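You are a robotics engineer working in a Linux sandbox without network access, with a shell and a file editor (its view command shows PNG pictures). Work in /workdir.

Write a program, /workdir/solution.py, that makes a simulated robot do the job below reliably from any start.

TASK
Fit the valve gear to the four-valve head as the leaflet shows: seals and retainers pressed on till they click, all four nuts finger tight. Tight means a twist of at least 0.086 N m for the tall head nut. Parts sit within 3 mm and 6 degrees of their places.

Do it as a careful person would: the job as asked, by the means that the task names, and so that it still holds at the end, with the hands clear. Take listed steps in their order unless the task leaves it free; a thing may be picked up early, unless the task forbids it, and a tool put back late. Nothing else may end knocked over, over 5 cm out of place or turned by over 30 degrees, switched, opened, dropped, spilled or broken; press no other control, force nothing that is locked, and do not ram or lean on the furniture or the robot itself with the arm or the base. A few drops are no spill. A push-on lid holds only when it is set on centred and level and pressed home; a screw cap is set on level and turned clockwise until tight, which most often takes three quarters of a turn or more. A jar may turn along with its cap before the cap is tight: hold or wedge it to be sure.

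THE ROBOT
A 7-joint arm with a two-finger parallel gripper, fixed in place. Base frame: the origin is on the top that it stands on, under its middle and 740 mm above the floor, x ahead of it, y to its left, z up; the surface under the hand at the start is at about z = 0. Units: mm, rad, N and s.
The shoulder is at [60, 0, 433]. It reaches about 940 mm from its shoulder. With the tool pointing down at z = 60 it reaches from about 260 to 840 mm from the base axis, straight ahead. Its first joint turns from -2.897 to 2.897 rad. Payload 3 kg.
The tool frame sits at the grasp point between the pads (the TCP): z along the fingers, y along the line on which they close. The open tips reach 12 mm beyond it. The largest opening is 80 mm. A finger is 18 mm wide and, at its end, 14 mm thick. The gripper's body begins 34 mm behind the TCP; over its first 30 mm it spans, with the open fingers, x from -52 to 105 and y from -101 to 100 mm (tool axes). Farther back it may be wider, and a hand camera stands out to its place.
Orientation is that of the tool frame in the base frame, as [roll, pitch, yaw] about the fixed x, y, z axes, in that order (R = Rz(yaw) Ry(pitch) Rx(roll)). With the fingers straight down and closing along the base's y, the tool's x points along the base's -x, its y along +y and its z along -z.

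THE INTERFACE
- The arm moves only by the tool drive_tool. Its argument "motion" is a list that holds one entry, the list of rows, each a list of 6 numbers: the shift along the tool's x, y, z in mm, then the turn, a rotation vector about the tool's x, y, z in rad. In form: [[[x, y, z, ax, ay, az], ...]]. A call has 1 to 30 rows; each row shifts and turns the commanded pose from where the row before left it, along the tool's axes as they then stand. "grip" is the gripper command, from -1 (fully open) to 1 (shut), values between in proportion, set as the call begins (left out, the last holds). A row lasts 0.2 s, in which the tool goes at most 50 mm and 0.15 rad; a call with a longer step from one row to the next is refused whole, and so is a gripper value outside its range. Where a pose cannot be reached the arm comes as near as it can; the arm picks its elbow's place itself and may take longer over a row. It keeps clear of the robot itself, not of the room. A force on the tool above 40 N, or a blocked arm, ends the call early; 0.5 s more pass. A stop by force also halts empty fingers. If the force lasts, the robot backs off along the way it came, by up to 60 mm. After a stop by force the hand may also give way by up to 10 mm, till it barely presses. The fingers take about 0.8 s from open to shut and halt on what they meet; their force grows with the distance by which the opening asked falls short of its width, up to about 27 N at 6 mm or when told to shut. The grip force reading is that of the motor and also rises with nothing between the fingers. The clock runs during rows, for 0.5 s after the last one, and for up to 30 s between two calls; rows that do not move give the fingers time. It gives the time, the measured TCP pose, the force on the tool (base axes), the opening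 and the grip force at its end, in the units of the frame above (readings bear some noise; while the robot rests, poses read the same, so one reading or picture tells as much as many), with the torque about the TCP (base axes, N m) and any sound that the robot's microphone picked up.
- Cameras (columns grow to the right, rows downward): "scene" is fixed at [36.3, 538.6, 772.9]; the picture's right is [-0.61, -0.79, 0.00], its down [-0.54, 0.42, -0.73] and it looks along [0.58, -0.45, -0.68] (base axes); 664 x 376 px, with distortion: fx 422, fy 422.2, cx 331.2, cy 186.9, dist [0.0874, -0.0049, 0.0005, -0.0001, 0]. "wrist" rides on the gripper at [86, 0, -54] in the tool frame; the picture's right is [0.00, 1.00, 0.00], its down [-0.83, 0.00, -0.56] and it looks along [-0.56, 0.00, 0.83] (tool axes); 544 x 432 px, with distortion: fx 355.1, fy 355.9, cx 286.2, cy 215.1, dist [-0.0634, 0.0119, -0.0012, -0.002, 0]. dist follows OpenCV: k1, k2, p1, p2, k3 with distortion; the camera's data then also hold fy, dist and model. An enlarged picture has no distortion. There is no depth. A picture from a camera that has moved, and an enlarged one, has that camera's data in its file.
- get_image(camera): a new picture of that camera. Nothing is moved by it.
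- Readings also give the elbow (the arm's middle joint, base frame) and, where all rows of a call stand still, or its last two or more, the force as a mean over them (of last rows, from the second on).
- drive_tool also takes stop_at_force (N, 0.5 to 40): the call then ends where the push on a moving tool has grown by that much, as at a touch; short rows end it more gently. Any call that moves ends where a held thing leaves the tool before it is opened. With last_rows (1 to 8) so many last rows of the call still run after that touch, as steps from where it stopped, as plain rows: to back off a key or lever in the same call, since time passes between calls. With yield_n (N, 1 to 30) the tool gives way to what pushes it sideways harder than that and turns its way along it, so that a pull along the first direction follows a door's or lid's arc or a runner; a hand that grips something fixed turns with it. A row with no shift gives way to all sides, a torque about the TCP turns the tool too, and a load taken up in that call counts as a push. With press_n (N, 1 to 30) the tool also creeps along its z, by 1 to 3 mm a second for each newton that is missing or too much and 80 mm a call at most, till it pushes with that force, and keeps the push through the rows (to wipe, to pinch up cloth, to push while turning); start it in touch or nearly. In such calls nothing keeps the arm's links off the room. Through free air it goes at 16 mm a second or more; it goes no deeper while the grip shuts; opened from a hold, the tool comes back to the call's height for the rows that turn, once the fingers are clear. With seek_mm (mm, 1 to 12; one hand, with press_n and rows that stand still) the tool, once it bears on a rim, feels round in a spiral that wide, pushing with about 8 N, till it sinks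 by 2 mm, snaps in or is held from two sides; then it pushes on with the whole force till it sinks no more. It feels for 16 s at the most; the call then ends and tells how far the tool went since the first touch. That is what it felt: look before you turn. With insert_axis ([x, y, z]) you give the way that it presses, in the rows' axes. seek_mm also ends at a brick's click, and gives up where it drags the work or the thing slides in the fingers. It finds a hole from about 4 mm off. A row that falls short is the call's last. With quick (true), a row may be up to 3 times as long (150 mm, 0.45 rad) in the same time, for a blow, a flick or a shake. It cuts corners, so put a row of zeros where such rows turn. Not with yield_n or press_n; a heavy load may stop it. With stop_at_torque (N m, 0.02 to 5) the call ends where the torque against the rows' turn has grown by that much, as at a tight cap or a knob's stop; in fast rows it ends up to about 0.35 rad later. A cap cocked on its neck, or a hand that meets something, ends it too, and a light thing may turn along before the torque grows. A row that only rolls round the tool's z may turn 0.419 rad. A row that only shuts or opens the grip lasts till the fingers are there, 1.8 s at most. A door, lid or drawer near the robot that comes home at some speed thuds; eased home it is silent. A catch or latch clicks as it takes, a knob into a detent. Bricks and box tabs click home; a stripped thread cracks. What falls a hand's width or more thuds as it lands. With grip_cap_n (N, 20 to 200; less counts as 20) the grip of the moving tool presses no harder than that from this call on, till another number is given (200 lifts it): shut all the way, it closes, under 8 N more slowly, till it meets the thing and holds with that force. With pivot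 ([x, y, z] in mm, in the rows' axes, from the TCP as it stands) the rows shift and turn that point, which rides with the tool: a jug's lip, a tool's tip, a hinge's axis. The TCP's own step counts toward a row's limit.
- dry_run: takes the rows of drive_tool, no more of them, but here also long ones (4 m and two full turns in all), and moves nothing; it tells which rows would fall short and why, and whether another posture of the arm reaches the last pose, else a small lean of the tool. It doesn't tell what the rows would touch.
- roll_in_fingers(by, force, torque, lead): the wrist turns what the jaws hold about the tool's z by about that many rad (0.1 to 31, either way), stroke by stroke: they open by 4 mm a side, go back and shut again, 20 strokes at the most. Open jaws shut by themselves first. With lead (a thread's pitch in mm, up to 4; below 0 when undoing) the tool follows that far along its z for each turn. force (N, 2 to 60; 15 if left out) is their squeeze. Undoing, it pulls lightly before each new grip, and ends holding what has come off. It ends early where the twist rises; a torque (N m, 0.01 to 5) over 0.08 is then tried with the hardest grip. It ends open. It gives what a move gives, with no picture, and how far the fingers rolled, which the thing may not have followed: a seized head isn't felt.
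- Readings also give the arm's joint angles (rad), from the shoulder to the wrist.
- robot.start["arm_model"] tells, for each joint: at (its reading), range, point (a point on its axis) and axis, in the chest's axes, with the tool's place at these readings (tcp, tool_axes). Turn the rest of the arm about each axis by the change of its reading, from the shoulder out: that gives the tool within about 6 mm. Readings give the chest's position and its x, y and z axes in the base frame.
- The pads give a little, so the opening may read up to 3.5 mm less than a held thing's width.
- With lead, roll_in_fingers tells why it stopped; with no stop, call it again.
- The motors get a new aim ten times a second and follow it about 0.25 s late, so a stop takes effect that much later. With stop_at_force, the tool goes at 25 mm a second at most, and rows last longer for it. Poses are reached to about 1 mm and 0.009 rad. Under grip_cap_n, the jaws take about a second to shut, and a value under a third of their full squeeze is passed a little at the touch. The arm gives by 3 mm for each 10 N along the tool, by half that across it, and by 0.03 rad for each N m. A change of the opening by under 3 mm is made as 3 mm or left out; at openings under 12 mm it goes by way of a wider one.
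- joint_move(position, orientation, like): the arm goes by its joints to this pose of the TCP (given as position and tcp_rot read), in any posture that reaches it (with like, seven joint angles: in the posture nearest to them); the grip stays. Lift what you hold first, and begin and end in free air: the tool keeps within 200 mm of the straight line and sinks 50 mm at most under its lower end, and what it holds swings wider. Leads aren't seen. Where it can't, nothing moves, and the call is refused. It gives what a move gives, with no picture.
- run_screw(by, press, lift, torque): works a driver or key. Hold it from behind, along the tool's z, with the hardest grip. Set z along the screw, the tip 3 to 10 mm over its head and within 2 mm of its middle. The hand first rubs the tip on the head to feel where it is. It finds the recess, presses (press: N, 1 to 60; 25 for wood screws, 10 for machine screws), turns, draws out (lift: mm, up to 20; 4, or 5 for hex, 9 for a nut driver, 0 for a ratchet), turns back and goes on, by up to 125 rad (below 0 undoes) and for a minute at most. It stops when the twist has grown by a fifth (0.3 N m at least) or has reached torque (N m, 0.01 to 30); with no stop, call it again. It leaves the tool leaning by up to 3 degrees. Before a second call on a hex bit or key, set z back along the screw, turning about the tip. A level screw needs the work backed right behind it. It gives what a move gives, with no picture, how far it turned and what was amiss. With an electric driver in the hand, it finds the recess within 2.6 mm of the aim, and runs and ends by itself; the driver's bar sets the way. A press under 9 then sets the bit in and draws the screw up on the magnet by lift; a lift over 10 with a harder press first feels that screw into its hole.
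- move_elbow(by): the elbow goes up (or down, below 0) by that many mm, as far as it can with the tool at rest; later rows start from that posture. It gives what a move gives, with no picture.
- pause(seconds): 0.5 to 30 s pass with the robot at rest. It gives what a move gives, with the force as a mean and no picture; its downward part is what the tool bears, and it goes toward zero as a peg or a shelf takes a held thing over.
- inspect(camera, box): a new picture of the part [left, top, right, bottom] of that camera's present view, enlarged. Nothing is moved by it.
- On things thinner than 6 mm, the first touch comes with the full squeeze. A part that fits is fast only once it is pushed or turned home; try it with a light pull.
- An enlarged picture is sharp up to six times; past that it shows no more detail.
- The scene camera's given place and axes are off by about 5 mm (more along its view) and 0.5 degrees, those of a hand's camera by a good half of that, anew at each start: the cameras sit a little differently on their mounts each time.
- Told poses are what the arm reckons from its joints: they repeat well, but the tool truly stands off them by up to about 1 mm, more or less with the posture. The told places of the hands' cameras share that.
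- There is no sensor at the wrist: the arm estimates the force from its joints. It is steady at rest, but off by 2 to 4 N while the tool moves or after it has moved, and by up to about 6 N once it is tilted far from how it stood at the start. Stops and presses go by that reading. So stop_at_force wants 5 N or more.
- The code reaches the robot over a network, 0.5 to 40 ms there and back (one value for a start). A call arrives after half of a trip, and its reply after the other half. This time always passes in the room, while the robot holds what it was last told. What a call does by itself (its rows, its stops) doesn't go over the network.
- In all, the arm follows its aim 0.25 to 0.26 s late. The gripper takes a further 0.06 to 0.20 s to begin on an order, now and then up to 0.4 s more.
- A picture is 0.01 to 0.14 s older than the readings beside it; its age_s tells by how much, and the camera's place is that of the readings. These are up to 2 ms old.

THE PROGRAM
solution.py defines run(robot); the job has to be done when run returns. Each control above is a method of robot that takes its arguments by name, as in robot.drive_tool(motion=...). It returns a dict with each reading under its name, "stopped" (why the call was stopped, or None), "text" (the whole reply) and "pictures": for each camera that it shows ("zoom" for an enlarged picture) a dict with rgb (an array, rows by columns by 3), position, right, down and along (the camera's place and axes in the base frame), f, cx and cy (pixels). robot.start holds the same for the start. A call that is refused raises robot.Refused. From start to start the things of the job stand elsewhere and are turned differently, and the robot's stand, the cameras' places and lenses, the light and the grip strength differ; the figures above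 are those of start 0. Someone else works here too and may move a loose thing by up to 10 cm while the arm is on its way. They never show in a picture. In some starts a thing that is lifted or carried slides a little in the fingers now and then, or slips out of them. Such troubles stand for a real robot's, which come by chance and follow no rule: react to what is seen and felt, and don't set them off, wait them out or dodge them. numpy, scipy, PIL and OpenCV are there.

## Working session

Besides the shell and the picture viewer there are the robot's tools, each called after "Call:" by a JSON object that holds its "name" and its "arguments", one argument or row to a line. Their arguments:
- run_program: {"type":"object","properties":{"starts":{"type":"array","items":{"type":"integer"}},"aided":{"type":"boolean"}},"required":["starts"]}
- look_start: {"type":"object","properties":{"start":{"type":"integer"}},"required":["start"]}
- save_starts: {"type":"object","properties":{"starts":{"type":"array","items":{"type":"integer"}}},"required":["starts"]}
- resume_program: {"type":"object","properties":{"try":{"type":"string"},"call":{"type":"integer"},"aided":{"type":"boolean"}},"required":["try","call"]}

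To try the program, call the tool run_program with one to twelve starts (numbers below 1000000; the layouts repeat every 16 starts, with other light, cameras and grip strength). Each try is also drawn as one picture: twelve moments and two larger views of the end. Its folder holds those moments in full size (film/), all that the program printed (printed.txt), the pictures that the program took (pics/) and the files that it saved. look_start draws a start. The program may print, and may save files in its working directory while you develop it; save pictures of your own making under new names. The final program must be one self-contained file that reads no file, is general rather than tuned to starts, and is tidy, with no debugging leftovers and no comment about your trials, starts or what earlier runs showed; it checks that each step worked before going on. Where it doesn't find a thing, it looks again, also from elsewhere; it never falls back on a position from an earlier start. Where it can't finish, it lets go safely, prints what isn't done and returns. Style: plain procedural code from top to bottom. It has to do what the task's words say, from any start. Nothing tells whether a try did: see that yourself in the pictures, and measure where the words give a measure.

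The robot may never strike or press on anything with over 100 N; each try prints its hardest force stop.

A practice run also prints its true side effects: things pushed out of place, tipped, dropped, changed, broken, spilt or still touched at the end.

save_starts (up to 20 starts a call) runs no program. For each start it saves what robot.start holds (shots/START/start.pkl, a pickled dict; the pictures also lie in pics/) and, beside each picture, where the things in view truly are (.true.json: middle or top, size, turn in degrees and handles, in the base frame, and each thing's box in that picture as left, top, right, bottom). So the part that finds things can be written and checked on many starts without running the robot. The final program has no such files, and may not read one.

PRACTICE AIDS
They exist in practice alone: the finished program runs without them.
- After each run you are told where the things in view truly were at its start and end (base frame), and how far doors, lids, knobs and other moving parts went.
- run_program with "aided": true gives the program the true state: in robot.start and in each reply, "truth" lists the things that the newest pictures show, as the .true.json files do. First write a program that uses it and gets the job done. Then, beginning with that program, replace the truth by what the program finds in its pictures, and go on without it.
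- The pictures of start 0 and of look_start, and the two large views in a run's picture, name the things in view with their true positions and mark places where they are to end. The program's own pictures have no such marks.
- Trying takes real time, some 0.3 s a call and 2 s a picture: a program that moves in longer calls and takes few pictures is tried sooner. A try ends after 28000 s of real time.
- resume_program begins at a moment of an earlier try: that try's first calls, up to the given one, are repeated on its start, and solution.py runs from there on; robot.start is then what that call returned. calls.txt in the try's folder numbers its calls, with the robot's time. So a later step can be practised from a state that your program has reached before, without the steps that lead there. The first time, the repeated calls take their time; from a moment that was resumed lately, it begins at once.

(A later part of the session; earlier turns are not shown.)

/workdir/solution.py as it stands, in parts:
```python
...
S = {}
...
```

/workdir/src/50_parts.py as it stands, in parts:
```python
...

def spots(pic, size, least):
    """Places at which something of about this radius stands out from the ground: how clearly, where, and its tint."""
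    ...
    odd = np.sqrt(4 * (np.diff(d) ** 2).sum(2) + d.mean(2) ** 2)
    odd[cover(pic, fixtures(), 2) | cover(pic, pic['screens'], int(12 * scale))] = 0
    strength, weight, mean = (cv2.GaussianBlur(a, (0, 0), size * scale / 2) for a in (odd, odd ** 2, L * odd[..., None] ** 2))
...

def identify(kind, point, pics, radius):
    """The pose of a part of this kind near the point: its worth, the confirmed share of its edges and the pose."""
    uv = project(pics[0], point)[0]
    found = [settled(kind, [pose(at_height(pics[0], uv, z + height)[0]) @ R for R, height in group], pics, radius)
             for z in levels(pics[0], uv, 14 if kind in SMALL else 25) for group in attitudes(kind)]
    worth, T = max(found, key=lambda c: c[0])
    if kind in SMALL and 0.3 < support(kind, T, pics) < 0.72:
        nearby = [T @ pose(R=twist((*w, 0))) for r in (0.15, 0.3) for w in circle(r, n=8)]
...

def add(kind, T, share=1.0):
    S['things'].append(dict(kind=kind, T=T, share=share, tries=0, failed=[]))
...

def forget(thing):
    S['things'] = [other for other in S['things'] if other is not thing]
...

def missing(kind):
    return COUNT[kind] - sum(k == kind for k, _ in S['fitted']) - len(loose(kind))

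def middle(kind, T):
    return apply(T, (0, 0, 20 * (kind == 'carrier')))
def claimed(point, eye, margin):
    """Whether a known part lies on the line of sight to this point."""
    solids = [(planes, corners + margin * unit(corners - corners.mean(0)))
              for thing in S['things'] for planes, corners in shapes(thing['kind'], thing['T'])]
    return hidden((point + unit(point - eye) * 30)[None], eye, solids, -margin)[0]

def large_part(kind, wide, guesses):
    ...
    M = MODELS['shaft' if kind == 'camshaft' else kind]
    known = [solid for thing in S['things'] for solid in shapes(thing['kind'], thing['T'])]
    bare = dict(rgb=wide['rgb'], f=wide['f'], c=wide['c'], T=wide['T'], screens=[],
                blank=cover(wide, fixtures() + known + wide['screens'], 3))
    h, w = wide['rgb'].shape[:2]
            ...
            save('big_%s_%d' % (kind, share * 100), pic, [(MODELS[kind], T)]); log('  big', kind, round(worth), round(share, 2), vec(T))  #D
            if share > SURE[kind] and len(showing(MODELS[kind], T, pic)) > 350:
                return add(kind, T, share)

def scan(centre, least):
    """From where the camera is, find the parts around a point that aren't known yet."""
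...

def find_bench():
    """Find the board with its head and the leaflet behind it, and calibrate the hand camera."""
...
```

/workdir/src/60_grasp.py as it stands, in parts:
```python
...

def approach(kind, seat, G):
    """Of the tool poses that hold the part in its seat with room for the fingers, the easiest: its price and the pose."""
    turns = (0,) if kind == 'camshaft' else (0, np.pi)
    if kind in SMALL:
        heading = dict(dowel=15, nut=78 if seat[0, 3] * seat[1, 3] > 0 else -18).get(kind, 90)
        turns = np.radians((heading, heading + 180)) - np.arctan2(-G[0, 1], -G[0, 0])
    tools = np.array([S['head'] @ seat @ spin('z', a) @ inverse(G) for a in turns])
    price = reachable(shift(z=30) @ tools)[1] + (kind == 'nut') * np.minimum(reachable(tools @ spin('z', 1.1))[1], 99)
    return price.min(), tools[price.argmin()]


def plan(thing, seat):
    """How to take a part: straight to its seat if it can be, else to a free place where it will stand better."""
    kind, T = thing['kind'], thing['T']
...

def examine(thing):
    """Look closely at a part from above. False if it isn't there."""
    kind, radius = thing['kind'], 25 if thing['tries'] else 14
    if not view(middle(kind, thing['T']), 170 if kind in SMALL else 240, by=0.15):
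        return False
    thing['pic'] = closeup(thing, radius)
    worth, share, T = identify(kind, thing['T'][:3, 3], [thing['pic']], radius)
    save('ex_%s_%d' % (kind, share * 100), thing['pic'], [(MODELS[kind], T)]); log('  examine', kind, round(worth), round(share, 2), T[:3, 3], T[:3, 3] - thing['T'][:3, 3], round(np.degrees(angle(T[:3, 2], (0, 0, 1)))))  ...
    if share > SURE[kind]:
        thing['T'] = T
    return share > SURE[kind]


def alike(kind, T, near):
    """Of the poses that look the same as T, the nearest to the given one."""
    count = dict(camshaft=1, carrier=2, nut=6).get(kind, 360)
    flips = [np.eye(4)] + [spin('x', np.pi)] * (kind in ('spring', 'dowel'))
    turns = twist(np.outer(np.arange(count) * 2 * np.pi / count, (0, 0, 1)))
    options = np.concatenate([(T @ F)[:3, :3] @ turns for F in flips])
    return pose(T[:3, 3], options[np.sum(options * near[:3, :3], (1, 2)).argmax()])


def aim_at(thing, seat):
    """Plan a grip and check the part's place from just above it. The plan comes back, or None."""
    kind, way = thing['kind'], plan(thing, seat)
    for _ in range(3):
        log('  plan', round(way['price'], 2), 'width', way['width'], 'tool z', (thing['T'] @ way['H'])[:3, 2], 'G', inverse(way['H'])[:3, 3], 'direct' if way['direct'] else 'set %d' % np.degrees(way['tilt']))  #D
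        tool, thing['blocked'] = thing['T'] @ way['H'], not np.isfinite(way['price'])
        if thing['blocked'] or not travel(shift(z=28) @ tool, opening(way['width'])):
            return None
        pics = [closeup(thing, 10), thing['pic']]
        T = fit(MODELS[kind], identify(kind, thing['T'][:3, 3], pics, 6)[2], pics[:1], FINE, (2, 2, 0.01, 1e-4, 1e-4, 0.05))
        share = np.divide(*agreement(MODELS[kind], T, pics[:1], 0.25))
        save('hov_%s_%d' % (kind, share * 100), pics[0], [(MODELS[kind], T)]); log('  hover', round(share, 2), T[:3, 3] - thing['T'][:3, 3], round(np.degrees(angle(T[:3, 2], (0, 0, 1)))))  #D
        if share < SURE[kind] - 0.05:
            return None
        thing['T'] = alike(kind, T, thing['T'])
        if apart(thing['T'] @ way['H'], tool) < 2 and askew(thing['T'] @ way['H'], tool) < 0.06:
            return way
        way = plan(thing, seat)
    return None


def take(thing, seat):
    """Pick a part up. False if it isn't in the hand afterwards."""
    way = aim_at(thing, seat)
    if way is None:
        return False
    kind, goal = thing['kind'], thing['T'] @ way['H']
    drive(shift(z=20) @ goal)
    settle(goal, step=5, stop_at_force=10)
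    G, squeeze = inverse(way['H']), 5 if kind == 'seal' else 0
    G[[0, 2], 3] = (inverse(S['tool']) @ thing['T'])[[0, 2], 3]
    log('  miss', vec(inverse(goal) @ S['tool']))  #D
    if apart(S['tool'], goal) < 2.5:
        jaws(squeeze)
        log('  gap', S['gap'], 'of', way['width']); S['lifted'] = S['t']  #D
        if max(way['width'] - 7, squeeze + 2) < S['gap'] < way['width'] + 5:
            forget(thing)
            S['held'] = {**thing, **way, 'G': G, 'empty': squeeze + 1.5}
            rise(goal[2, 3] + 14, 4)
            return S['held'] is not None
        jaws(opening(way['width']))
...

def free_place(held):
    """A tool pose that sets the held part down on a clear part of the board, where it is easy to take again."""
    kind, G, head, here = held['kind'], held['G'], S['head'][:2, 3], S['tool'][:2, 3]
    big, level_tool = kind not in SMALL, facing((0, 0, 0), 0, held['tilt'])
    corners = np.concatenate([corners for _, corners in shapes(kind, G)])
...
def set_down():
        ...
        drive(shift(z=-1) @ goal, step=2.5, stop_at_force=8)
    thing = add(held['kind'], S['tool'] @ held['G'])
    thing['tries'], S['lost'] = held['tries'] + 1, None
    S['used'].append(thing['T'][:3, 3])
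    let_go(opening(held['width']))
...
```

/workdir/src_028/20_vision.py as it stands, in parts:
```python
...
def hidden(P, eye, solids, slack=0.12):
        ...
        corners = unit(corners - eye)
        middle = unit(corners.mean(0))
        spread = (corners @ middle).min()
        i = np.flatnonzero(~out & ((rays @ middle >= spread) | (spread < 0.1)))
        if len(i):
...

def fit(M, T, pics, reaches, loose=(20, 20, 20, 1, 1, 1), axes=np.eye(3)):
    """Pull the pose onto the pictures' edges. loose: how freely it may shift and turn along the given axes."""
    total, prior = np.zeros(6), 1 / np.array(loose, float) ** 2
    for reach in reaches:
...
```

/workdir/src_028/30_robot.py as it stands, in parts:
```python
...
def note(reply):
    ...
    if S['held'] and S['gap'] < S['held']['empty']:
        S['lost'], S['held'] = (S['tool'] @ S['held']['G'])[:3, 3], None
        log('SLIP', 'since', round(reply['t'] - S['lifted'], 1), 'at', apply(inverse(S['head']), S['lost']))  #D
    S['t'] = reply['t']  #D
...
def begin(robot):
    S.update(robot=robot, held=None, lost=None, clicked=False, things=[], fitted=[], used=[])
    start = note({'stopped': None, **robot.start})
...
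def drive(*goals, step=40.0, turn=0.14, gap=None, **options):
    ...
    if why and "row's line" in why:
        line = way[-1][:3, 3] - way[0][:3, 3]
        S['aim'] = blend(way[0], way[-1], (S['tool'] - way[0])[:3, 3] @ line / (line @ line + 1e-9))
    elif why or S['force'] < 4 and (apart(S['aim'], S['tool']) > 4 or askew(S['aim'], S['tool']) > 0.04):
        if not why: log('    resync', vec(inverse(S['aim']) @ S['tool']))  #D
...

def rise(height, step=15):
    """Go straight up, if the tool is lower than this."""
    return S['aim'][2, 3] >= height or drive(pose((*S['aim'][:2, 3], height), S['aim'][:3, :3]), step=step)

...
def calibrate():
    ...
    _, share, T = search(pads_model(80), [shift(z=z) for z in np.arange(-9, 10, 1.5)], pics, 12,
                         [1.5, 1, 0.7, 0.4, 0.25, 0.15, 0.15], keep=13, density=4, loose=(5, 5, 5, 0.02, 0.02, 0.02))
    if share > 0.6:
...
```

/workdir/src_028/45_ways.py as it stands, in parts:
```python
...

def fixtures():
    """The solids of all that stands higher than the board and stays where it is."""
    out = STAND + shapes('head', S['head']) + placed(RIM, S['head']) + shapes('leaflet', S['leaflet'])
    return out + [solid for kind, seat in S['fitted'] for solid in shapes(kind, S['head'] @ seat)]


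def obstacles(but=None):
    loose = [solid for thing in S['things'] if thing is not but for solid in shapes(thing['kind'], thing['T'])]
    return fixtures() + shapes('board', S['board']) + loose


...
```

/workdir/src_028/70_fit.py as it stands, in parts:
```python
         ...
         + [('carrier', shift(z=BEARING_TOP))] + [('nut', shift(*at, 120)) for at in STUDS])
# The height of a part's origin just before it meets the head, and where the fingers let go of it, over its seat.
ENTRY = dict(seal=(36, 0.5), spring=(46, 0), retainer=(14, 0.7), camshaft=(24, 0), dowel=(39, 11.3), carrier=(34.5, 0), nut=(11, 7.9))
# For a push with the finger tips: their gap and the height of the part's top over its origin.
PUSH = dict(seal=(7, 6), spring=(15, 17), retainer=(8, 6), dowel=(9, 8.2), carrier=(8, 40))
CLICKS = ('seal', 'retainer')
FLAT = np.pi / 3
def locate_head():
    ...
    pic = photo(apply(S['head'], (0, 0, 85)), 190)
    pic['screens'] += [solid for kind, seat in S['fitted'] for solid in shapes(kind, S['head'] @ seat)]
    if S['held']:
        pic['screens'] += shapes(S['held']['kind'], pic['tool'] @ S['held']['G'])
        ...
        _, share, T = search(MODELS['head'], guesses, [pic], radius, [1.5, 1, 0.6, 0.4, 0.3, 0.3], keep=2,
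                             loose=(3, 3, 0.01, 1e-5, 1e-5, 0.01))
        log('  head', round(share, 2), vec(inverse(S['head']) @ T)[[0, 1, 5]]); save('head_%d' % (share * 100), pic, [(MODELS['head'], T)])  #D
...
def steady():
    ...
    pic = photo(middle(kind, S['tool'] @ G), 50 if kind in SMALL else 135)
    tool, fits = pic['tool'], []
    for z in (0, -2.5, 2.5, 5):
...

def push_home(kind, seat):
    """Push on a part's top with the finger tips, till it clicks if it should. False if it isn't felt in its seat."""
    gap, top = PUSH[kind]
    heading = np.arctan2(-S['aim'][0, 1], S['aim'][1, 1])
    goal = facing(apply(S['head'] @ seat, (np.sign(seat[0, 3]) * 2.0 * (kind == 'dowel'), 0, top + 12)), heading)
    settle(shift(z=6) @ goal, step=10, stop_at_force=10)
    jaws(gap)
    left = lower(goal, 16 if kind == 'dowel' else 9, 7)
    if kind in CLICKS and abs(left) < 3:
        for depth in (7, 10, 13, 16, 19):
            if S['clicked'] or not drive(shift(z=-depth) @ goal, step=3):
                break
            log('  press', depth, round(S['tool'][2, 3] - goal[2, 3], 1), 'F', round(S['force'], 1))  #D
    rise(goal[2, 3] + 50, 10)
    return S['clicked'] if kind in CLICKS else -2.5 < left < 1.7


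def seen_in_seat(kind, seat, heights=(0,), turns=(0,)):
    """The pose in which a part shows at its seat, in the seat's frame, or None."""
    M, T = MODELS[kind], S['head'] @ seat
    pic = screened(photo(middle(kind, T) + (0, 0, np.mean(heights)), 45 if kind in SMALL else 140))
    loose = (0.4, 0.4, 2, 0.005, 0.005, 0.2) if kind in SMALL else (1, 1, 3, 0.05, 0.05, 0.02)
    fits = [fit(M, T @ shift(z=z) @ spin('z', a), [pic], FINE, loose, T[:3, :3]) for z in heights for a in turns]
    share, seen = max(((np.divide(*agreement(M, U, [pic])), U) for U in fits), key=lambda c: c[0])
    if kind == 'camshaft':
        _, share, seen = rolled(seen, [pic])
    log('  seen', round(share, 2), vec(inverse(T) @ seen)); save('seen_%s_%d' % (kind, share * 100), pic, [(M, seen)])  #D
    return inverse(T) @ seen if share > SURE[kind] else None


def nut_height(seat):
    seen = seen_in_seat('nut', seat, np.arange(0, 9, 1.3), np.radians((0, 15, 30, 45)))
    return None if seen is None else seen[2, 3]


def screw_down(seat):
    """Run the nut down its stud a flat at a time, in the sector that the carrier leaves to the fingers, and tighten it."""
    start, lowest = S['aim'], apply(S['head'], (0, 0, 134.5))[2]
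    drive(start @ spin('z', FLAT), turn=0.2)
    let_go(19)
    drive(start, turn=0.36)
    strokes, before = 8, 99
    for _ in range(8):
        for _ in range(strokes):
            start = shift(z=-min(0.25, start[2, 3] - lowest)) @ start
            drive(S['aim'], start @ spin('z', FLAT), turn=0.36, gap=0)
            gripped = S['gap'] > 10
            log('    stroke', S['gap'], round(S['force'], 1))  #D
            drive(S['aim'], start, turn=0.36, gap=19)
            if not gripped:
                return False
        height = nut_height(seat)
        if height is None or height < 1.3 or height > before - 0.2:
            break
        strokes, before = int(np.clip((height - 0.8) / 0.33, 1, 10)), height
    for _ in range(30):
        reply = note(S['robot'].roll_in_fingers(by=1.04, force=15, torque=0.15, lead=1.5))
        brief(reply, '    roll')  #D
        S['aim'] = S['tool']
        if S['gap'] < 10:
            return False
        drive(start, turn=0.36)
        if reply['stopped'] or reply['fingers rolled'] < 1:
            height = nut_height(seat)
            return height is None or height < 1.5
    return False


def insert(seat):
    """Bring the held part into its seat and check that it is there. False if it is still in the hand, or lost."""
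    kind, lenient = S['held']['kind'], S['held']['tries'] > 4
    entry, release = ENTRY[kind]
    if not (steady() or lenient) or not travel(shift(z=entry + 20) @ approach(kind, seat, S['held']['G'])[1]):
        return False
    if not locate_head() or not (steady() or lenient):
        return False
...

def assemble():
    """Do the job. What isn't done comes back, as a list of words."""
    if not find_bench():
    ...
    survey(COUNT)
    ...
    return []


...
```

```bash
cd /workdir && python3 - <<'EOF'
import re
def sub(p, old, new, count=1):
    s = open(p).read()
    assert old in s, (p, old)
    open(p, 'w').write(s.replace(old, new, count))
def between(p, a, b, new):
    s = open(p).read()
    i = s.index(a); j = s.index(b, i) if b else len(s)
    open(p, 'w').write(s[:i] + new + s[j:])

# ---- robot
p = 'src/30_robot.py'
sub(p, "        S['lost'], S['held'] = (S['tool'] @ S['held']['G'])[:3, 3], None\n", "        S['lost'], S['held'] = (S['held']['kind'], (S['tool'] @ S['held']['G'])[:3, 3]), None\n")
sub(p, "apply(inverse(S['head']), S['lost']))", "apply(inverse(S['head']), S['lost'][1]))")
sub(p, "things=[], fitted=[], used=[])", "things=[], fitted=[], used=[], refuted=[])")
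sub(p, """        line = way[-1][:3, 3] - way[0][:3, 3]
        S['aim'] = blend(way[0], way[-1], (S['tool'] - way[0])[:3, 3] @ line / (line @ line + 1e-9))
""", """        span = (way[-1] - way[0])[:3, 3]
        S['aim'] = blend(way[0], way[-1], (S['tool'] - way[0])[:3, 3] @ span / (span @ span + 1e-9))
""")
sub(p, '''def rise(height, step=15):
    """Go straight up, if the tool is lower than this."""
    return S['aim'][2, 3] >= height or drive(pose((*S['aim'][:2, 3], height), S['aim'][:3, :3]), step=step)''',
'''def rise(height, step=15, **options):
    """Go straight up, if the tool is lower than this."""
    return S['aim'][2, 3] >= height or drive(pose((*S['aim'][:2, 3], height), S['aim'][:3, :3]), step=step, **options)''')
sub(p, "loose=(5, 5, 5, 0.02", "freedom=(5, 5, 5, 0.02")
# ---- names that shadowed functions
p = 'src/20_vision.py'
sub(p, """        middle = unit(corners.mean(0))
        spread = (corners @ middle).min()
        i = np.flatnonzero(~out & ((rays @ middle >= spread) | (spread < 0.1)))""", """        centre = unit(corners.mean(0))
        spread = (corners @ centre).min()
        i = np.flatnonzero(~out & ((rays @ centre >= spread) | (spread < 0.1)))""")
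s = open(p).read().replace("loose=(20", "freedom=(20").replace("loose: how freely it may shift", "freedom: how far it may shift").replace("np.array(loose, float)", "np.array(freedom, float)"); open(p, 'w').write(s)
for p in ('src/40_scene.py', 'src/50_parts.py'):
    s = open(p).read().replace("loose=", "freedom="); open(p, 'w').write(s)
p = 'src/45_ways.py'
sub(p, """    out = STAND + shapes('head', S['head']) + placed(RIM, S['head']) + shapes('leaflet', S['leaflet'])
    return out + [solid for kind, seat in S['fitted'] for solid in shapes(kind, S['head'] @ seat)]
""", """    return shapes('head', S['head']) + placed(RIM, S['head']) + shapes('leaflet', S['leaflet']) + STAND + fitted_shapes()
""")
sub(p, "def fixtures():", '''def fitted_shapes():
    return [solid for kind, seat in S['fitted'] for solid in shapes(kind, S['head'] @ seat)]


def loose_shapes(but=None):
    return [solid for thing in S['things'] if thing is not but for solid in shapes(thing['kind'], thing['T'])]


def fixtures():''')
sub(p, """    loose = [solid for thing in S['things'] if thing is not but for solid in shapes(thing['kind'], thing['T'])]
    return fixtures() + shapes('board', S['board']) + loose
""", """    return fixtures() + shapes('board', S['board']) + loose_shapes(but)
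""")

# ---- parts
p = 'src/50_parts.py'
sub(p, "def spots(pic, size, least):", "def spots(pic, size, least, known):")
sub(p, "odd[cover(pic, fixtures(), 2) |", "odd[cover(pic, known, 2) |")
sub(p, '''def identify(kind, point, pics, radius):
    """The pose of a part of this kind near the point: its worth, the confirmed share of its edges and the pose."""
''', '''def identify(kind, point, pics, radius, guesses=()):
    """The pose of a part of this kind near the point: its worth, the confirmed share of its edges and the pose."""
''')
sub(p, "    worth, T = max(found, key=lambda c: c[0])\n    if kind in SMALL and 0.3", "    worth, T = max(found + [settled(kind, [T], pics, radius) for T in guesses], key=lambda c: c[0])\n    if kind in SMALL and 0.3")
between(p, "def add(kind", "def forget", '''def add(kind, T, share=1.0, tries=0):
    S['things'].append(dict(kind=kind, T=T, share=share, tries=tries, failed=[], blocked=False))
    return S['things'][-1]


''')
between(p, "def missing(kind)", "def middle", '''def missing(kind, margin=0.11):
    """How many parts of this kind are still to be found. A part counts if it was made out with this margin to spare."""
    return COUNT[kind] - sum(k == kind for k, _ in S['fitted']) - sum(t['share'] > SURE[kind] + margin for t in loose(kind))


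def credible(kind, T, share):
    """Whether a match is good enough. It has to be better at a place where a closer look has shown nothing before."""
    return share > SURE[kind] + 0.1 * sum(k == kind and apart(T, U) < 10 for k, U in S['refuted'])


''')
between(p, "    solids = [(planes, corners + margin", "    return hidden((point", """    solids = [(planes, corners + margin * unit(corners - corners.mean(0))) for planes, corners in loose_shapes()]
""")
sub(p, """    known = [solid for thing in S['things'] for solid in shapes(thing['kind'], thing['T'])]
""", "")
sub(p, "fixtures() + known + wide['screens']", "fixtures() + loose_shapes() + wide['screens']")
sub(p, "if share > SURE[kind] and len(showing(MODELS[kind], T, pic)) > 350:", "if credible(kind, T, share) and len(showing(MODELS[kind], T, pic)) > 350:")
between(p, "def scan(centre, least)", "def find_bench", '''def scan(centre, least, on_head=False):
    """From where the camera is, find the parts around a point that aren't known yet; if asked, on the head as well."""
    wide = photo(centre, 9999)
    save('wide', wide)  #D
    for kind in ('carrier', 'camshaft'):
        if missing(kind) > 0:
            large_part(kind, wide, 3)
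    size, found = np.array(S['lens']['rgb'].shape[1::-1]), []
    for corner in ((0, 0), (1, 0), (0, 1), (1, 1)):
        found += spots(enlarge(size * corner, 1.9), 7, least, fixtures()[2 * on_head:])
    seen = []
    for clear, point, tint in sorted(found, key=lambda c: -c[0]):
        off = {kind: np.linalg.norm(tint - TINTS[kind]) for kind in SMALL}
        kinds = [kind for kind in SMALL if off[kind] < min(0.35, min(off.values()) + 0.16)]
        new = all(np.linalg.norm(point - p) > 11 for p in seen) and not claimed(point, wide['T'][:3, 3], 4)
        if new and any(missing(kind) > 0 for kind in kinds):
            seen.append(point)
            pic = screened(photo(point, 60))
            (worth, share, T), kind = max(((identify(kind, point, [pic], 14), kind) for kind in kinds), key=lambda c: c[0][0])
            save('%s_%d' % (kind, share * 100), pic, [(MODELS[kind], T)]); log('  spot', round(clear, 2), tint, kind, round(worth), round(share, 2), T[:3, 3], round(np.degrees(angle(T[:3, 2], (0, 0, 1)))))  #D
            if credible(kind, T, share) and worth > 0:
                add(kind, T, share)
        elif new and kinds:
            S['used'].append(point)


def survey(kinds, thorough=0):
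    """Look over the bench till all parts of these kinds are known; each more thorough round looks from other places."""
    places = [[(0, 10), (250, 10), (-250, 10)], [(x, y) for y in (-90, 130) for x in (110, -110, 360, -360)],
              [(x, y) for y in (0, 170, -150) for x in (0, 200, -200, 400, -400)]][thorough]
    for x, y in places:
        centre = apply(S['board'], (x, y, BOARD_TOP))
        if any(missing(kind) > 0 for kind in kinds):
            if view(centre, 440 - 70 * thorough, headings=bearing(S['board']) + np.arange(8) * np.pi / 4):
                scan(centre, 0.22 - 0.05 * thorough, thorough > 0)


def seek(kind, near=None):
    """Find the parts of a kind that aren't where they were thought to be: first close by, then all over the bench."""
    log('SEEK', kind, near, missing(kind), missing(kind, 0))  #D
    if near is not None:
        centre = np.r_[near[:2], BOARD_TOP]
        for unlike, by in (((0, 0, -1), 0), (None, 0.6)):
            if missing(kind, 0) > 0 and view(centre, 360, unlike=unlike or (S['tool'] @ S['camera'])[:3, 2], by=by):
                scan(centre, 0.2, True)
    for thorough in range(3):
        if missing(kind, 0) > 0:
            survey([kind], thorough)


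''')

# ---- grasp
p = 'src/60_grasp.py'
between(p, "def approach(kind", "def plan(", '''def approach(kind, seat, G):
    """Of the turns of a held part in its seat that leave room for the fingers, the easiest: its price and the part's pose."""
    turns = (0,) if kind == 'camshaft' else (0, np.pi)
    if kind in SMALL:
        heading = dict(dowel=15, nut=78 if seat[0, 3] * seat[1, 3] > 0 else -18).get(kind, 90)
        turns = np.radians((heading, heading + 180)) - np.arctan2(-G[0, 1], -G[0, 0])
    seats = np.array([seat @ spin('z', a) for a in turns])
    tools = S['head'] @ seats @ inverse(G)
    price = reachable(shift(z=30) @ tools)[1] + (kind == 'nut') * np.minimum(reachable(tools @ spin('z', 1.1))[1], 99)
    return price.min(), seats[price.argmin()]


''')
between(p, "def examine(thing)", "def alike", '''def examine(thing):
    """Look closely at a part, from a second side if need be. If it isn't there, it is forgotten and counts as lost."""
    kind, T, radius = thing['kind'], thing['T'], 25 if thing['tries'] else 14
    unlike, by = (0, 0, -1), 0.15
    for _ in range(2):
        if view(middle(kind, T), 170 if kind in SMALL else 240, unlike=unlike, by=by):
            pic = closeup(thing, radius)
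            worth, share, seen = identify(kind, T[:3, 3], [pic], radius, [T])
            save('ex_%s_%d' % (kind, share * 100), pic, [(MODELS[kind], seen)]); log('  examine', kind, round(worth), round(share, 2), seen[:3, 3], (seen - T)[:3, 3], round(np.degrees(angle(seen[:3, 2], (0, 0, 1)))))  #D
            if share > SURE[kind]:
                thing.update(T=seen, pic=pic, share=max(share, thing['share']))
                return True
            unlike = pic['T'][:3, 2]
        by = 0.6
    refute(thing)
    return False


def refute(thing):
    forget(thing)
    S['refuted'].append((thing['kind'], thing['T']))
    S['lost'] = thing['kind'], thing['T'][:3, 3]


''')
between(p, "def aim_at(thing", "def free_place", '''def aim_at(thing, seat):
    """Plan a grip and check the part's place from just above it. The plan comes back, or None."""
    kind = thing['kind']
    for _ in range(3):
        way = plan(thing, seat)
        thing['blocked'] = way is None
        if way is None:
            log('  BLOCKED')  #D
            return None
        log('  plan', round(way['price'], 2), 'width', way['width'], 'tool z', (thing['T'] @ way['H'])[:3, 2], 'G', inverse(way['H'])[:3, 3], 'direct' if way['direct'] else 'set %d' % np.degrees(way['tilt']))  #D
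        tool = thing['T'] @ way['H']
        if not travel(shift(z=28) @ tool, opening(way['width'])):
            break
        pics = [closeup(thing, 10), thing['pic']]
        T = refined(kind, identify(kind, thing['T'][:3, 3], pics, 6, [thing['T']])[2], pics[:1])
        share = support(kind, T, pics[:1])
        save('hov_%s_%d' % (kind, share * 100), pics[0], [(MODELS[kind], T)]); log('  hover', round(share, 2), T[:3, 3] - thing['T'][:3, 3], round(np.degrees(angle(T[:3, 2], (0, 0, 1)))))  #D
        if share < SURE[kind] - 0.08:
            break
        thing['T'] = alike(kind, T, thing['T'])
        if apart(thing['T'] @ way['H'], tool) < 2 and askew(thing['T'] @ way['H'], tool) < 0.06:
            return way
    log('  AIM FAILED')  #D
    thing['failed'].append(tool)
    return None


def take(thing, seat):
    """Pick a part up. False if it isn't in the hand afterwards."""
    way = examine(thing) and aim_at(thing, seat)
    if not way:
        return False
    kind, goal, width = thing['kind'], thing['T'] @ way['H'], way['width']
    drive(shift(z=20) @ goal)
    settle(goal, step=5, stop_at_force=10)
    G, squeeze = inverse(way['H']), 5 if kind == 'seal' else 0
    G[[0, 2], 3] = (inverse(S['tool']) @ thing['T'])[[0, 2], 3]
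    log('  miss', vec(inverse(goal) @ S['tool']))  #D
    if apart(S['tool'], goal) < 2.5:
        jaws(squeeze)
        log('  gap', S['gap'], 'of', width); S['lifted'] = S['t']  #D
        if max(squeeze + 2, (width - 7) * way['direct']) < S['gap'] < width + 6:
            S['held'] = {**thing, **way, 'G': G, 'empty': squeeze + 1.5}
            if rise(goal[2, 3] + 14, 4, stop_at_force=18) or not S['held']:
                forget(thing)
                return S['held'] is not None
        let_go(opening(width))
    log('  TAKE FAILED')  #D
    thing['failed'].append(goal)
    rise(goal[2, 3] + 35)
    return False


''')
sub(p, """    thing = add(held['kind'], S['tool'] @ held['G'])
    thing['tries'], S['lost'] = held['tries'] + 1, None
""", """    thing, S['lost'] = add(held['kind'], S['tool'] @ held['G'], tries=held['tries'] + 1), None
""")
sub(p, "level_tool", "upright", 99)

# ---- fit
p = 'src/70_fit.py'
sub(p, """    pic['screens'] += [solid for kind, seat in S['fitted'] for solid in shapes(kind, S['head'] @ seat)]
""", """    pic['screens'] += fitted_shapes()
""")
sub(p, "loose=(3, 3, 0.01, 1e-5", "freedom=(3, 3, 0.01, 1e-5")
between(p, "    tool, fits = pic['tool'], []", "    if share < SURE[kind] - 0.05", """    tool, squash, fits = pic['tool'], np.diag([1, 0.73 if kind == 'seal' else 1, 1, 1]), []
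    for z in (0, -2.5, 2.5, 5):
        T = fit(M, tool @ shift(z=z) @ squash @ G, [pic], [1.5] + FINE, (0.7, 0.5, 0.7, 0.02, 0.08, 0.02), tool[:3, :3])
        fits.append((np.divide(*agreement(M, T, [pic])) - 0.05 * (z != 0), inverse(tool) @ T))
    share, seen = max(fits, key=lambda c: c[0])
    save('in_%s_%d' % (kind, share * 100), pic, [(M, tool @ seen)])  #D
    seen = pose(seen[:3, 3], twist(rotvec((inverse(squash) @ seen)[:3, :3])))
    log('  inhand', round(share, 2), (seen - G)[:3, 3], np.degrees(rotvec(seen[:3, :3] @ G[:3, :3].T)))  #D
""")
between(p, "def push_home", "def nut_height", '''def push_home(kind, seat):
    """Push on a part's top with the finger tips, till it clicks if it should. False if it isn't felt in its seat."""
    gap, top, hardest = PUSH[kind]
    heading = np.arctan2(-S['aim'][0, 1], S['aim'][1, 1])
    goal = facing(apply(S['head'] @ seat, (np.sign(seat[0, 3]) * 2.0 * (kind == 'dowel'), 0, top + 12)), heading)
    for start in (6, ENTRY[kind][0], 6):
        settle(shift(z=start) @ goal, step=10, stop_at_force=10)
        jaws(gap)
        left = lower(goal, 9, 7)
        if left < -3:
            return False
        for give in range(7, hardest + 1, 3):
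            if left > 4 or not drive(shift(z=-give) @ goal, step=3):
                break
            left = S['tool'][2, 3] - goal[2, 3]
            log('  press', give, round(left, 1), 'F', round(S['force'], 1))  #D
            if S['clicked'] if kind in CLICKS else left < 0.9:
                break
        if S['clicked'] if kind in CLICKS else -3 < left < 1.7:
            return True
    return -3 < left < 0.6


def seen_in_seat(kind, seat, heights=(0,), turns=(0,)):
    """The pose in which a part shows at its seat, in the seat's frame, or None."""
    M, T = MODELS[kind], S['head'] @ seat
    pic = screened(photo(middle(kind, T) + (0, 0, np.mean(heights)), 45 if kind in SMALL else 140))
    freedom = (0.4, 0.4, 2, 0.005, 0.005, 0.2) if kind in SMALL else (1, 1, 3, 0.05, 0.05, 0.02)
    fits = [fit(M, T @ shift(z=z) @ spin('z', a), [pic], FINE, freedom, T[:3, :3]) for z in heights for a in turns]
    share, seen = max(((np.divide(*agreement(M, U, [pic])), U) for U in fits), key=lambda c: c[0])
    if kind == 'camshaft':
        _, share, seen = rolled(seen, [pic])
    log('  seen', round(share, 2), vec(inverse(T) @ seen)); save('seen_%s_%d' % (kind, share * 100), pic, [(M, seen)])  #D
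    return inverse(T) @ seen if share > SURE[kind] else None


''')
between(p, "def screw_down", "def assemble", '''def screw_down(seat):
    """Run the nut down its stud a flat at a time, in the sector that the carrier leaves to the fingers, and tighten it."""
    start, lowest = S['aim'], apply(S['head'], (0, 0, 134.5))[2]
    drive(start @ spin('z', FLAT), turn=0.2)
    let_go(19)
    drive(start, turn=0.36)
    strokes, before = 8, 99
    for _ in range(8):
        for _ in range(strokes):
            start = shift(z=-min(0.25, start[2, 3] - lowest)) @ start
            drive(S['aim'], start @ spin('z', FLAT), turn=0.36, gap=0)
            gripped = S['gap'] > 10
            if not gripped or S['force'] > 12: log('    stroke', S['gap'], round(S['force'], 1))  #D
            drive(S['aim'], start, turn=0.36, gap=19)
            if not gripped:
                return False
        height = nut_height(seat)
        if height is None or height < 1.5 or height > before - 0.2:
            break
        strokes, before = int(np.clip((height - 0.8) / 0.3, 1, 12)), height
    tight = 0
    for _ in range(50):
        reply = note(S['robot'].roll_in_fingers(by=1.04, force=15, torque=0.15, lead=1.5))
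        log('    roll', round(S['tool'][2, 3], 1), S['gap'], reply['fingers rolled'], reply['strokes'], reply['stopped'])  #D
        S['aim'] = S['tool']
        if S['gap'] < 10:
            return False
        drive(start, turn=0.36)
        tight = tight + 1 if reply['stopped'] and 'twist' in reply['stopped'] else 0
        if tight == 2:
            height = nut_height(seat)
            return height is None or height < 1.5
    return False


def insert(seat):
    """Bring the held part into its seat and check that it is there. False if it is still in the hand, or lost."""
    held = S['held']
    kind, lenient, (entry, release) = held['kind'], held['tries'] > 5, ENTRY[held['kind']]
    turned = approach(kind, seat, held['G'])[1]
    if not (steady() or lenient) or not travel(shift(z=entry + 20) @ S['head'] @ turned @ inverse(held['G'])):
        return False
    if not locate_head() or not (steady() or lenient):
        return False
    goal, S['clicked'] = S['head'] @ turned @ inverse(held['G']), False
    settle(shift(z=entry) @ goal)
    if S['held']:
        left = lower(shift(z=release) @ goal, 22 if kind == 'seal' else 10, 0 if kind == 'dowel' else 2.5)
        if S['held'] and left > (2.5 if kind in ('nut', 'camshaft', 'carrier') else 5):
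            rise(goal[2, 3] + entry + 15, 5)
            return False
    if kind == 'nut':
        if not S['held']:
            jaws(19)
            drive(shift(z=release) @ goal, step=3, stop_at_force=8)
        done = screw_down(seat)
        jaws(20)
    else:
        if S['held']:
            drive(shift(z=S['tool'][2, 3] - goal[2, 3]) @ goal)
        let_go(GRIPS[kind][1] + (3.5 if kind == 'dowel' else 7))
        done = kind in PUSH and (S['clicked'] and kind in CLICKS or push_home(kind, seat))
    rise(goal[2, 3] + entry + 20, 10)
    if kind == 'camshaft':
        seen = seen_in_seat(kind, seat, (0, 4))
        done = seen is not None and np.linalg.norm(seen[:3, 3]) < 2 and askew(seen, np.eye(4)) < 0.08
    S['lost'] = None
    if not done: log('  INSERT FAILED')  #D
    if not done and kind in SMALL:
        S['lost'] = kind, (S['head'] @ seat)[:3, 3]
    elif not done:
        add(kind, S['head'] @ seat, tries=held['tries'] + 1)
    return done


def make_room(thing):
    """Move a part out of the way that keeps the hand from this one."""
    log('MAKE ROOM')  #D
    others = sorted((t for t in S['things'] if t is not thing), key=lambda t: apart(t['T'], thing['T']))
    others = [t for t in others[:4] if apart(t['T'], thing['T']) < 150]
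    for other in list(others):
        forget(other)
        helps = plan(thing, None)
        S['things'].append(other)
        if helps:
            others.insert(0, other)
            break
    if any(take(other, None) for other in others):
        set_down()


def fit_part(kind, seat):
    """Fetch a part of this kind, stand it the right way up if need be, and fit it."""
    thing = None
    for _ in range(25):
        if S['lost']:
            lost, S['lost'] = S['lost'], None
            seek(*lost)
        if not loose(kind):
            seek(kind)
        if not loose(kind):
            return False
        thing = thing or min(loose(kind), key=lambda t: t['tries'] - t['share'] + apart(t['T'], S['head']) / 1000
                             - 3 * (ground(t['T'][:3, 3]) > PLATE_TOP))
        if take(thing, seat):
            if S['held']['direct'] and insert(seat):
                S['fitted'].append((kind, seat))
                return True
            thing = set_down() if S['held'] else None
            continue
        thing['tries'] += 1
        if len(thing['failed']) > 4:
            refute(thing)
        elif thing['blocked'] and all(other['blocked'] for other in loose(kind)):
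            make_room(thing)
        thing = None
    return False


''')
sub(p, """# For a push with the finger tips: their gap and the height of the part's top over its origin.
PUSH = dict(seal=(7, 6), spring=(15, 17), retainer=(8, 6), dowel=(9, 8.2), carrier=(8, 40))
""", """# For a push with the finger tips: their gap, the height of the part's top over its origin, and how far the arm may give.
PUSH = dict(seal=(7, 6, 19), spring=(15, 17, 0), retainer=(8, 6, 19), dowel=(9, 8.2, 13), carrier=(8, 40, 10))
""")
sub(p, "# The height of a part's origin just before it meets the head, and where the fingers let go of it, over its seat.\n", "# The heights over its seat of a part just before it meets the head, and of the part where the fingers let go of it.\n")
sub(p, "ENTRY = dict(seal=(36, 0.5), spring=(46, 0), retainer=(14, 0.7), camshaft=(24, 0), dowel=(39, 11.3), carrier=(34.5, 0), nut=(11, 7.9))", "ENTRY = dict(seal=(36, 0.5), spring=(46, 0), retainer=(14, 0.7), camshaft=(24, 0), dowel=(39, 11.3), carrier=(34.5, 0),\n             nut=(11, 7.9))")
between(p, "def assemble", None, '''def assemble():
    """Do the job. Why it can't be finished comes back, or None."""
    if not find_bench():
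        return 'the head and its leaflet were not found'
    survey(COUNT)
    log('missing', {k: missing(k) for k in COUNT if missing(k)}); dump('survey')  #D
    for kind, seat in SEATS:
        log('=====', kind, seat[:3, 3])  #D
        if not fit_part(kind, seat):
            return f'a {kind} could not be ' + ('fitted' if loose(kind) else 'found')
        dump('s%02d' % (len(S['fitted']) - 1))  #D


def run(robot):
    begin(robot)
    try:
        trouble = assemble()
    except robot.Refused as refusal:
        trouble = f'the robot refused a call ({refusal})'
    if S['held']:
        set_down()
    rise(S['aim'][2, 3] + 60)
    jaws(80)
    left = [kind for kind, _ in SEATS[len(S['fitted']):]]
    if left:
        print(f'Stopped because {trouble}. Not fitted:', ', '.join(f'{left.count(k)} x {k}' for k in COUNT if k in left))
    else:
        print('The valve gear is fitted and all four nuts are tight.')
''')
EOF
./mk.sh debug; python3 -m pyflakes solution.py 2>/dev/null | head
```

```text
1710 solution.py
```

```bash
cd /workdir && cat > dev/ed.py <<'EOF'
def sub(p, old, new, count=1):
    p = '/workdir/src/' + p; s = open(p).read()
    assert old in s, (p, old)
    open(p, 'w').write(s.replace(old, new, count))
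def between(p, a, b, new):
    p = '/workdir/src/' + p; s = open(p).read()
    i = s.index(a); j = s.index(b, i) if b else len(s)
    open(p, 'w').write(s[:i] + new + s[j:])
EOF
cd dev && python3 - <<'EOF'
from ed import *
p = '70_fit.py'
between(p, "    for start in (6, ENTRY[kind][0], 6):", "def seen_in_seat", '''    for start in (6, ENTRY[kind][0]):
        if start > 6:
            jaws(RELEASE[kind])
        settle(shift(z=start) @ goal, step=10, stop_at_force=10)
        jaws(gap)
        left = lower(goal, 9, 7)
        for give in range(7, hardest + 1, 3):
            if not -3 < left < 4 or not drive(shift(z=-give) @ goal, step=3):
                break
            left = S['tool'][2, 3] - goal[2, 3]
            log('  press', give, round(left, 1), 'F', round(S['force'], 1))  #D
            if S['clicked'] if kind in CLICKS else left < 0.9:
                break
        if S['clicked'] if kind in CLICKS else -3 < left < 1.7:
            return True
    return -3 < left < 0.6


''')
sub(p, "CLICKS = (", "RELEASE = dict(seal=20, spring=30, retainer=20, camshaft=34, dowel=15.5, carrier=24, nut=19)  # openings that fit in the head\nCLICKS = (")
sub(p, "let_go(GRIPS[kind][1] + (3.5 if kind == 'dowel' else 7))", "let_go(RELEASE[kind])")
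sub(p, "let_go(19)", "let_go(RELEASE['nut'])")
sub(p, "turn=0.36, gap=19)", "turn=0.36, gap=RELEASE['nut'])")
sub(p, "            jaws(19)\n", "            jaws(RELEASE[kind])\n")
sub(p, "        jaws(20)\n", "        jaws(RELEASE[kind])\n")
sub('60_grasp.py', "    way = examine(thing) and aim_at(thing, seat)\n", "    thing['blocked'] = False\n    way = examine(thing) and aim_at(thing, seat)\n")
between('50_parts.py', "        centre = np.r_[near[:2], BOARD_TOP]", "    for thorough in range(3)", """        centre, unlike = np.r_[near[:2], BOARD_TOP], (0, 0, -1)
        for by in (0, 0.6):
            if missing(kind, 0) > 0 and view(centre, 360, unlike=unlike, by=by):
                unlike = (S['tool'] @ S['camera'])[:3, 2]
                scan(centre, 0.2, True)
""")
EOF
cd .. && ./mk.sh debug && cd dev && cat > t_hov.py <<'EOF'
from off import *
import time
for run in sys.argv[1:]:
    fs = sorted(glob.glob('/workdir/runs/%s/d*.pkl' % run), key=lambda f: int(f.split('/')[-1].split('_')[1]))
    ex = None
    for f in fs:
        if '_ex_' in f: ex = f
        if '_hov_' not in f: continue
        kind = f.split('_')[-2]
        pe, _ = load(ex); pic, poses = load(f); th = nearest(kind, poses[0][:3,3]); screened(pic, th); screened(pe, th); pics = [pic, pe]
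        t0 = time.process_time()
        T = refined(kind, identify(kind, th['T'][:3, 3], pics, 6, [th['T']])[2], pics[:1]); share = support(kind, T, pics[:1])
        tr = truth(f, kind, T[:3,3]); d = middle(kind, T) - tr['centre']
        print(f.split('/')[-1][:-4].ljust(28), '%.2f' % share, 'vs old', (T - poses[0])[:3,3], 'tilt %.0f %.0f' % (np.degrees(angle(T[:3,2], (0,0,1))), np.degrees(angle(poses[0][:3,2], (0,0,1)))), d if np.abs(d).max() < 5 else '', '%.1fs' % (time.process_time() - t0))
EOF
python3 t_hov.py 028_start1 > /tmp/a.txt & (cd /workdir/dev; sleep 5; python3 t_hov.py 028_start0 028_start2 028_start3 > /tmp/b.txt); wait; cat /tmp/a.txt; grep -v "seal.* 0\.[789]" /tmp/b.txt
```

```text
1713 solution.py
d0086_042_hov_seal_86        0.84 vs old [ 0.01 -0.    0.  ] tilt 0 0 [-0.21  0.66 -0.  ] 3.1s
d0114_044_hov_seal_89        0.88 vs old [-0. -0. -0.] tilt 0 0  2.9s
d0117_045_hov_seal_89        0.88 vs old [-0.  0.  0.] tilt 0 0  2.8s
d0157_050_hov_seal_88        0.86 vs old [ 0. -0.  0.] tilt 0 0 [ 0.01  0.3  -0.  ] 2.8s
d0183_052_hov_seal_90        0.88 vs old [-0.  0. -0.] tilt 0 0  2.8s
d0224_057_hov_seal_90        0.88 vs old [0.   0.   0.01] tilt 0 0 [-0.24  0.76 -0.  ] 2.9s
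d0250_059_hov_seal_89        0.88 vs old [ 0. -0. -0.] tilt 0 0  2.8s
d0292_064_hov_seal_88        0.86 vs old [-0.  0.  0.] tilt 0 0 [-0.46  0.75 -0.  ] 6.0s
d0341_069_hov_spring_51      0.76 vs old [-1.59 -0.24 -0.  ] tilt 0 0 [-1.12  0.23 -0.  ] 1.4s
d0386_074_hov_spring_65      0.84 vs old [-0.01  0.02  0.  ] tilt 0 0 [-0.04  0.23 -0.  ] 2.7s
d0425_079_hov_spring_63      0.78 vs old [-0.05  0.01  0.  ] tilt 0 0 [-2.5   0.46 -0.  ] 1.9s
d0428_080_hov_spring_53      0.79 vs old [-2.48 -0.61 -0.  ] tilt 0 0 [-1.31 -0.11 -0.  ] 2.0s
d0431_081_hov_spring_53      0.80 vs old [-2.25 -0.48 -0.  ] tilt 0 0 [-1.15  0.2  -0.  ] 1.9s
d0453_084_hov_spring_55      0.78 vs old [-0.56 -0.17  0.  ] tilt 0 0  1.9s
d0487_089_hov_spring_63      0.78 vs old [-1.32 -0.19 -0.  ] tilt 0 0 [-1.04  0.28 -0.  ] 1.4s
d0524_094_hov_retainer_87    0.87 vs old [ 0.  0. -0.] tilt 0 0 [-0.82  0.21 -0.  ] 3.1s
d0546_096_hov_retainer_91    0.90 vs old [ 0.  0. -0.] tilt 0 0  2.8s
d0580_101_hov_retainer_89    0.88 vs old [-0.    0.    0.01] tilt 0 0 [-0.56  0.47 -0.  ] 2.8s
d0631_106_hov_retainer_93    0.93 vs old [-0. -0. -0.] tilt 0 0 [ 0.61  0.47 -0.  ] 2.9s
d0659_108_hov_retainer_87    0.85 vs old [-0.01  0.01 -0.  ] tilt 0 0  3.0s
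d0712_113_hov_retainer_87    0.86 vs old [ 0.  0. -0.] tilt 0 0 [-0.34  0.54  0.  ] 2.8s
d0758_118_hov_camshaft_72    0.76 vs old [-0.   -0.   -0.01] tilt 97 97 [ 3.86  3.03 -0.48] 8.1s
d0798_120_hov_camshaft_70    0.75 vs old [-0.    0.02 -0.01] tilt 11 11  3.6s
d0839_126_hov_dowel_81       0.81 vs old [ 0.02 -0.    0.02] tilt 0 0 [ 0.59  0.29 -0.  ] 4.2s
d0879_131_hov_dowel_90       0.91 vs old [-0. -0.  0.] tilt 0 0 [ 0.07 -0.18  0.  ] 2.4s
d0913_136_hov_carrier_78     0.84 vs old [-0. -0.  0.] tilt 0 0 [ 0.18  0.49 -0.53] 1.6s
d0934_138_hov_carrier_70     0.76 vs old [ 0.02 -0.01 -0.  ] tilt 0 0  1.6s
d0437_074_hov_spring_63      0.83 vs old [-0.21 -0.12 -0.  ] tilt 0 0 [-0.77 -0.47 -0.  ] 3.3s
d0471_079_hov_spring_62      0.90 vs old [-0.1  -0.22  0.  ] tilt 0 0 [-0.54 -0.27 -0.  ] 1.4s
d0513_084_hov_spring_58      0.77 vs old [-1.38 -0.1   0.  ] tilt 0 0 [-0.78  0.34  0.  ] 2.3s
d0547_086_hov_spring_66      0.83 vs old [0.03 0.02 0.  ] tilt 0 0  1.4s
d0575_090_hov_spring_60      0.80 vs old [-0.28 -0.32  0.  ] tilt 0 0 [-0.59 -0.79  0.  ] 1.4s
d0742_120_hov_spring_57      0.10 vs old [-5.84  8.51  9.44] tilt 0 96  2.9s
d0748_121_hov_spring_54      0.01 vs old [-14.44   6.26   9.03] tilt 0 90  2.2s
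d0751_122_hov_spring_44      0.02 vs old [-14.66   4.44   5.5 ] tilt 0 90  3.1s
d0760_124_hov_spring_39      0.01 vs old [-7.63  0.59  5.5 ] tilt 0 90  3.1s
d0767_125_hov_spring_52      0.47 vs old [-0.16  0.35  0.  ] tilt 90 90  1.3s
d0773_126_hov_spring_56      0.00 vs old [0.83 2.22 5.5 ] tilt 0 90  1.3s
d0924_155_hov_spring_59      0.22 vs old [-3.82  8.9  -8.14] tilt 90 91  3.0s
d0930_156_hov_spring_43      0.03 vs old [-12.11  -1.01   5.5 ] tilt 0 90  1.2s
d0934_157_hov_spring_43      0.21 vs old [-9.02  2.28  0.  ] tilt 90 90  3.0s
d0943_159_hov_spring_44      0.01 vs old [ 9.83 20.01  5.5 ] tilt 0 90  1.3s
d0957_161_hov_spring_44      0.02 vs old [-5.24  1.06  5.5 ] tilt 0 90  1.3s
d0981_163_hov_spring_26      0.00 vs old [-57.     5.04 -13.99] tilt 90 61  3.0s
d0991_165_hov_spring_52      0.11 vs old [ 1.15 -3.33 10.57] tilt 0 90  2.9s
d1000_166_hov_spring_39      0.00 vs old [-3.51  5.    5.5 ] tilt 0 90  1.2s
d1007_167_hov_spring_55      0.21 vs old [3.04 6.63 4.38] tilt 90 90  1.3s
d1014_169_hov_spring_40      0.00 vs old [-2.13  2.72  5.5 ] tilt 0 90  1.3s
d1031_171_hov_spring_46      0.31 vs old [8.3  4.46 0.  ] tilt 90 90  1.2s
d1050_173_hov_spring_44      0.01 vs old [10.99  2.37  5.5 ] tilt 0 90  1.3s
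d1069_175_hov_spring_44      0.00 vs old [11.03  2.55  5.5 ] tilt 0 90  1.3s
d1238_204_hov_spring_63      0.12 vs old [-3.76 10.74 -4.91] tilt 0 91  3.1sTraceback (most recent call last):
  File "/workdir/dev/t_hov.py", line 13, in <module>
    tr = truth(f, kind, T[:3,3]); d = middle(kind, T) - tr['centre']
                                                        ~~^^^^^^^^^^
TypeError: 'NoneType' object is not subscriptable
Traceback (most recent call last):
  File "/workdir/dev/t_hov.py", line 12, in <module>
    T = refined(kind, identify(kind, th['T'][:3, 3], pics, 6, [th['T']])[2], pics[:1]); share = support(kind, T, pics[:1])
                                     ~~^^^^^
TypeError: 'NoneType' object is not subscriptable
```

```bash
cd /workdir && cp -r src src_031
```

```text
(no output)
```

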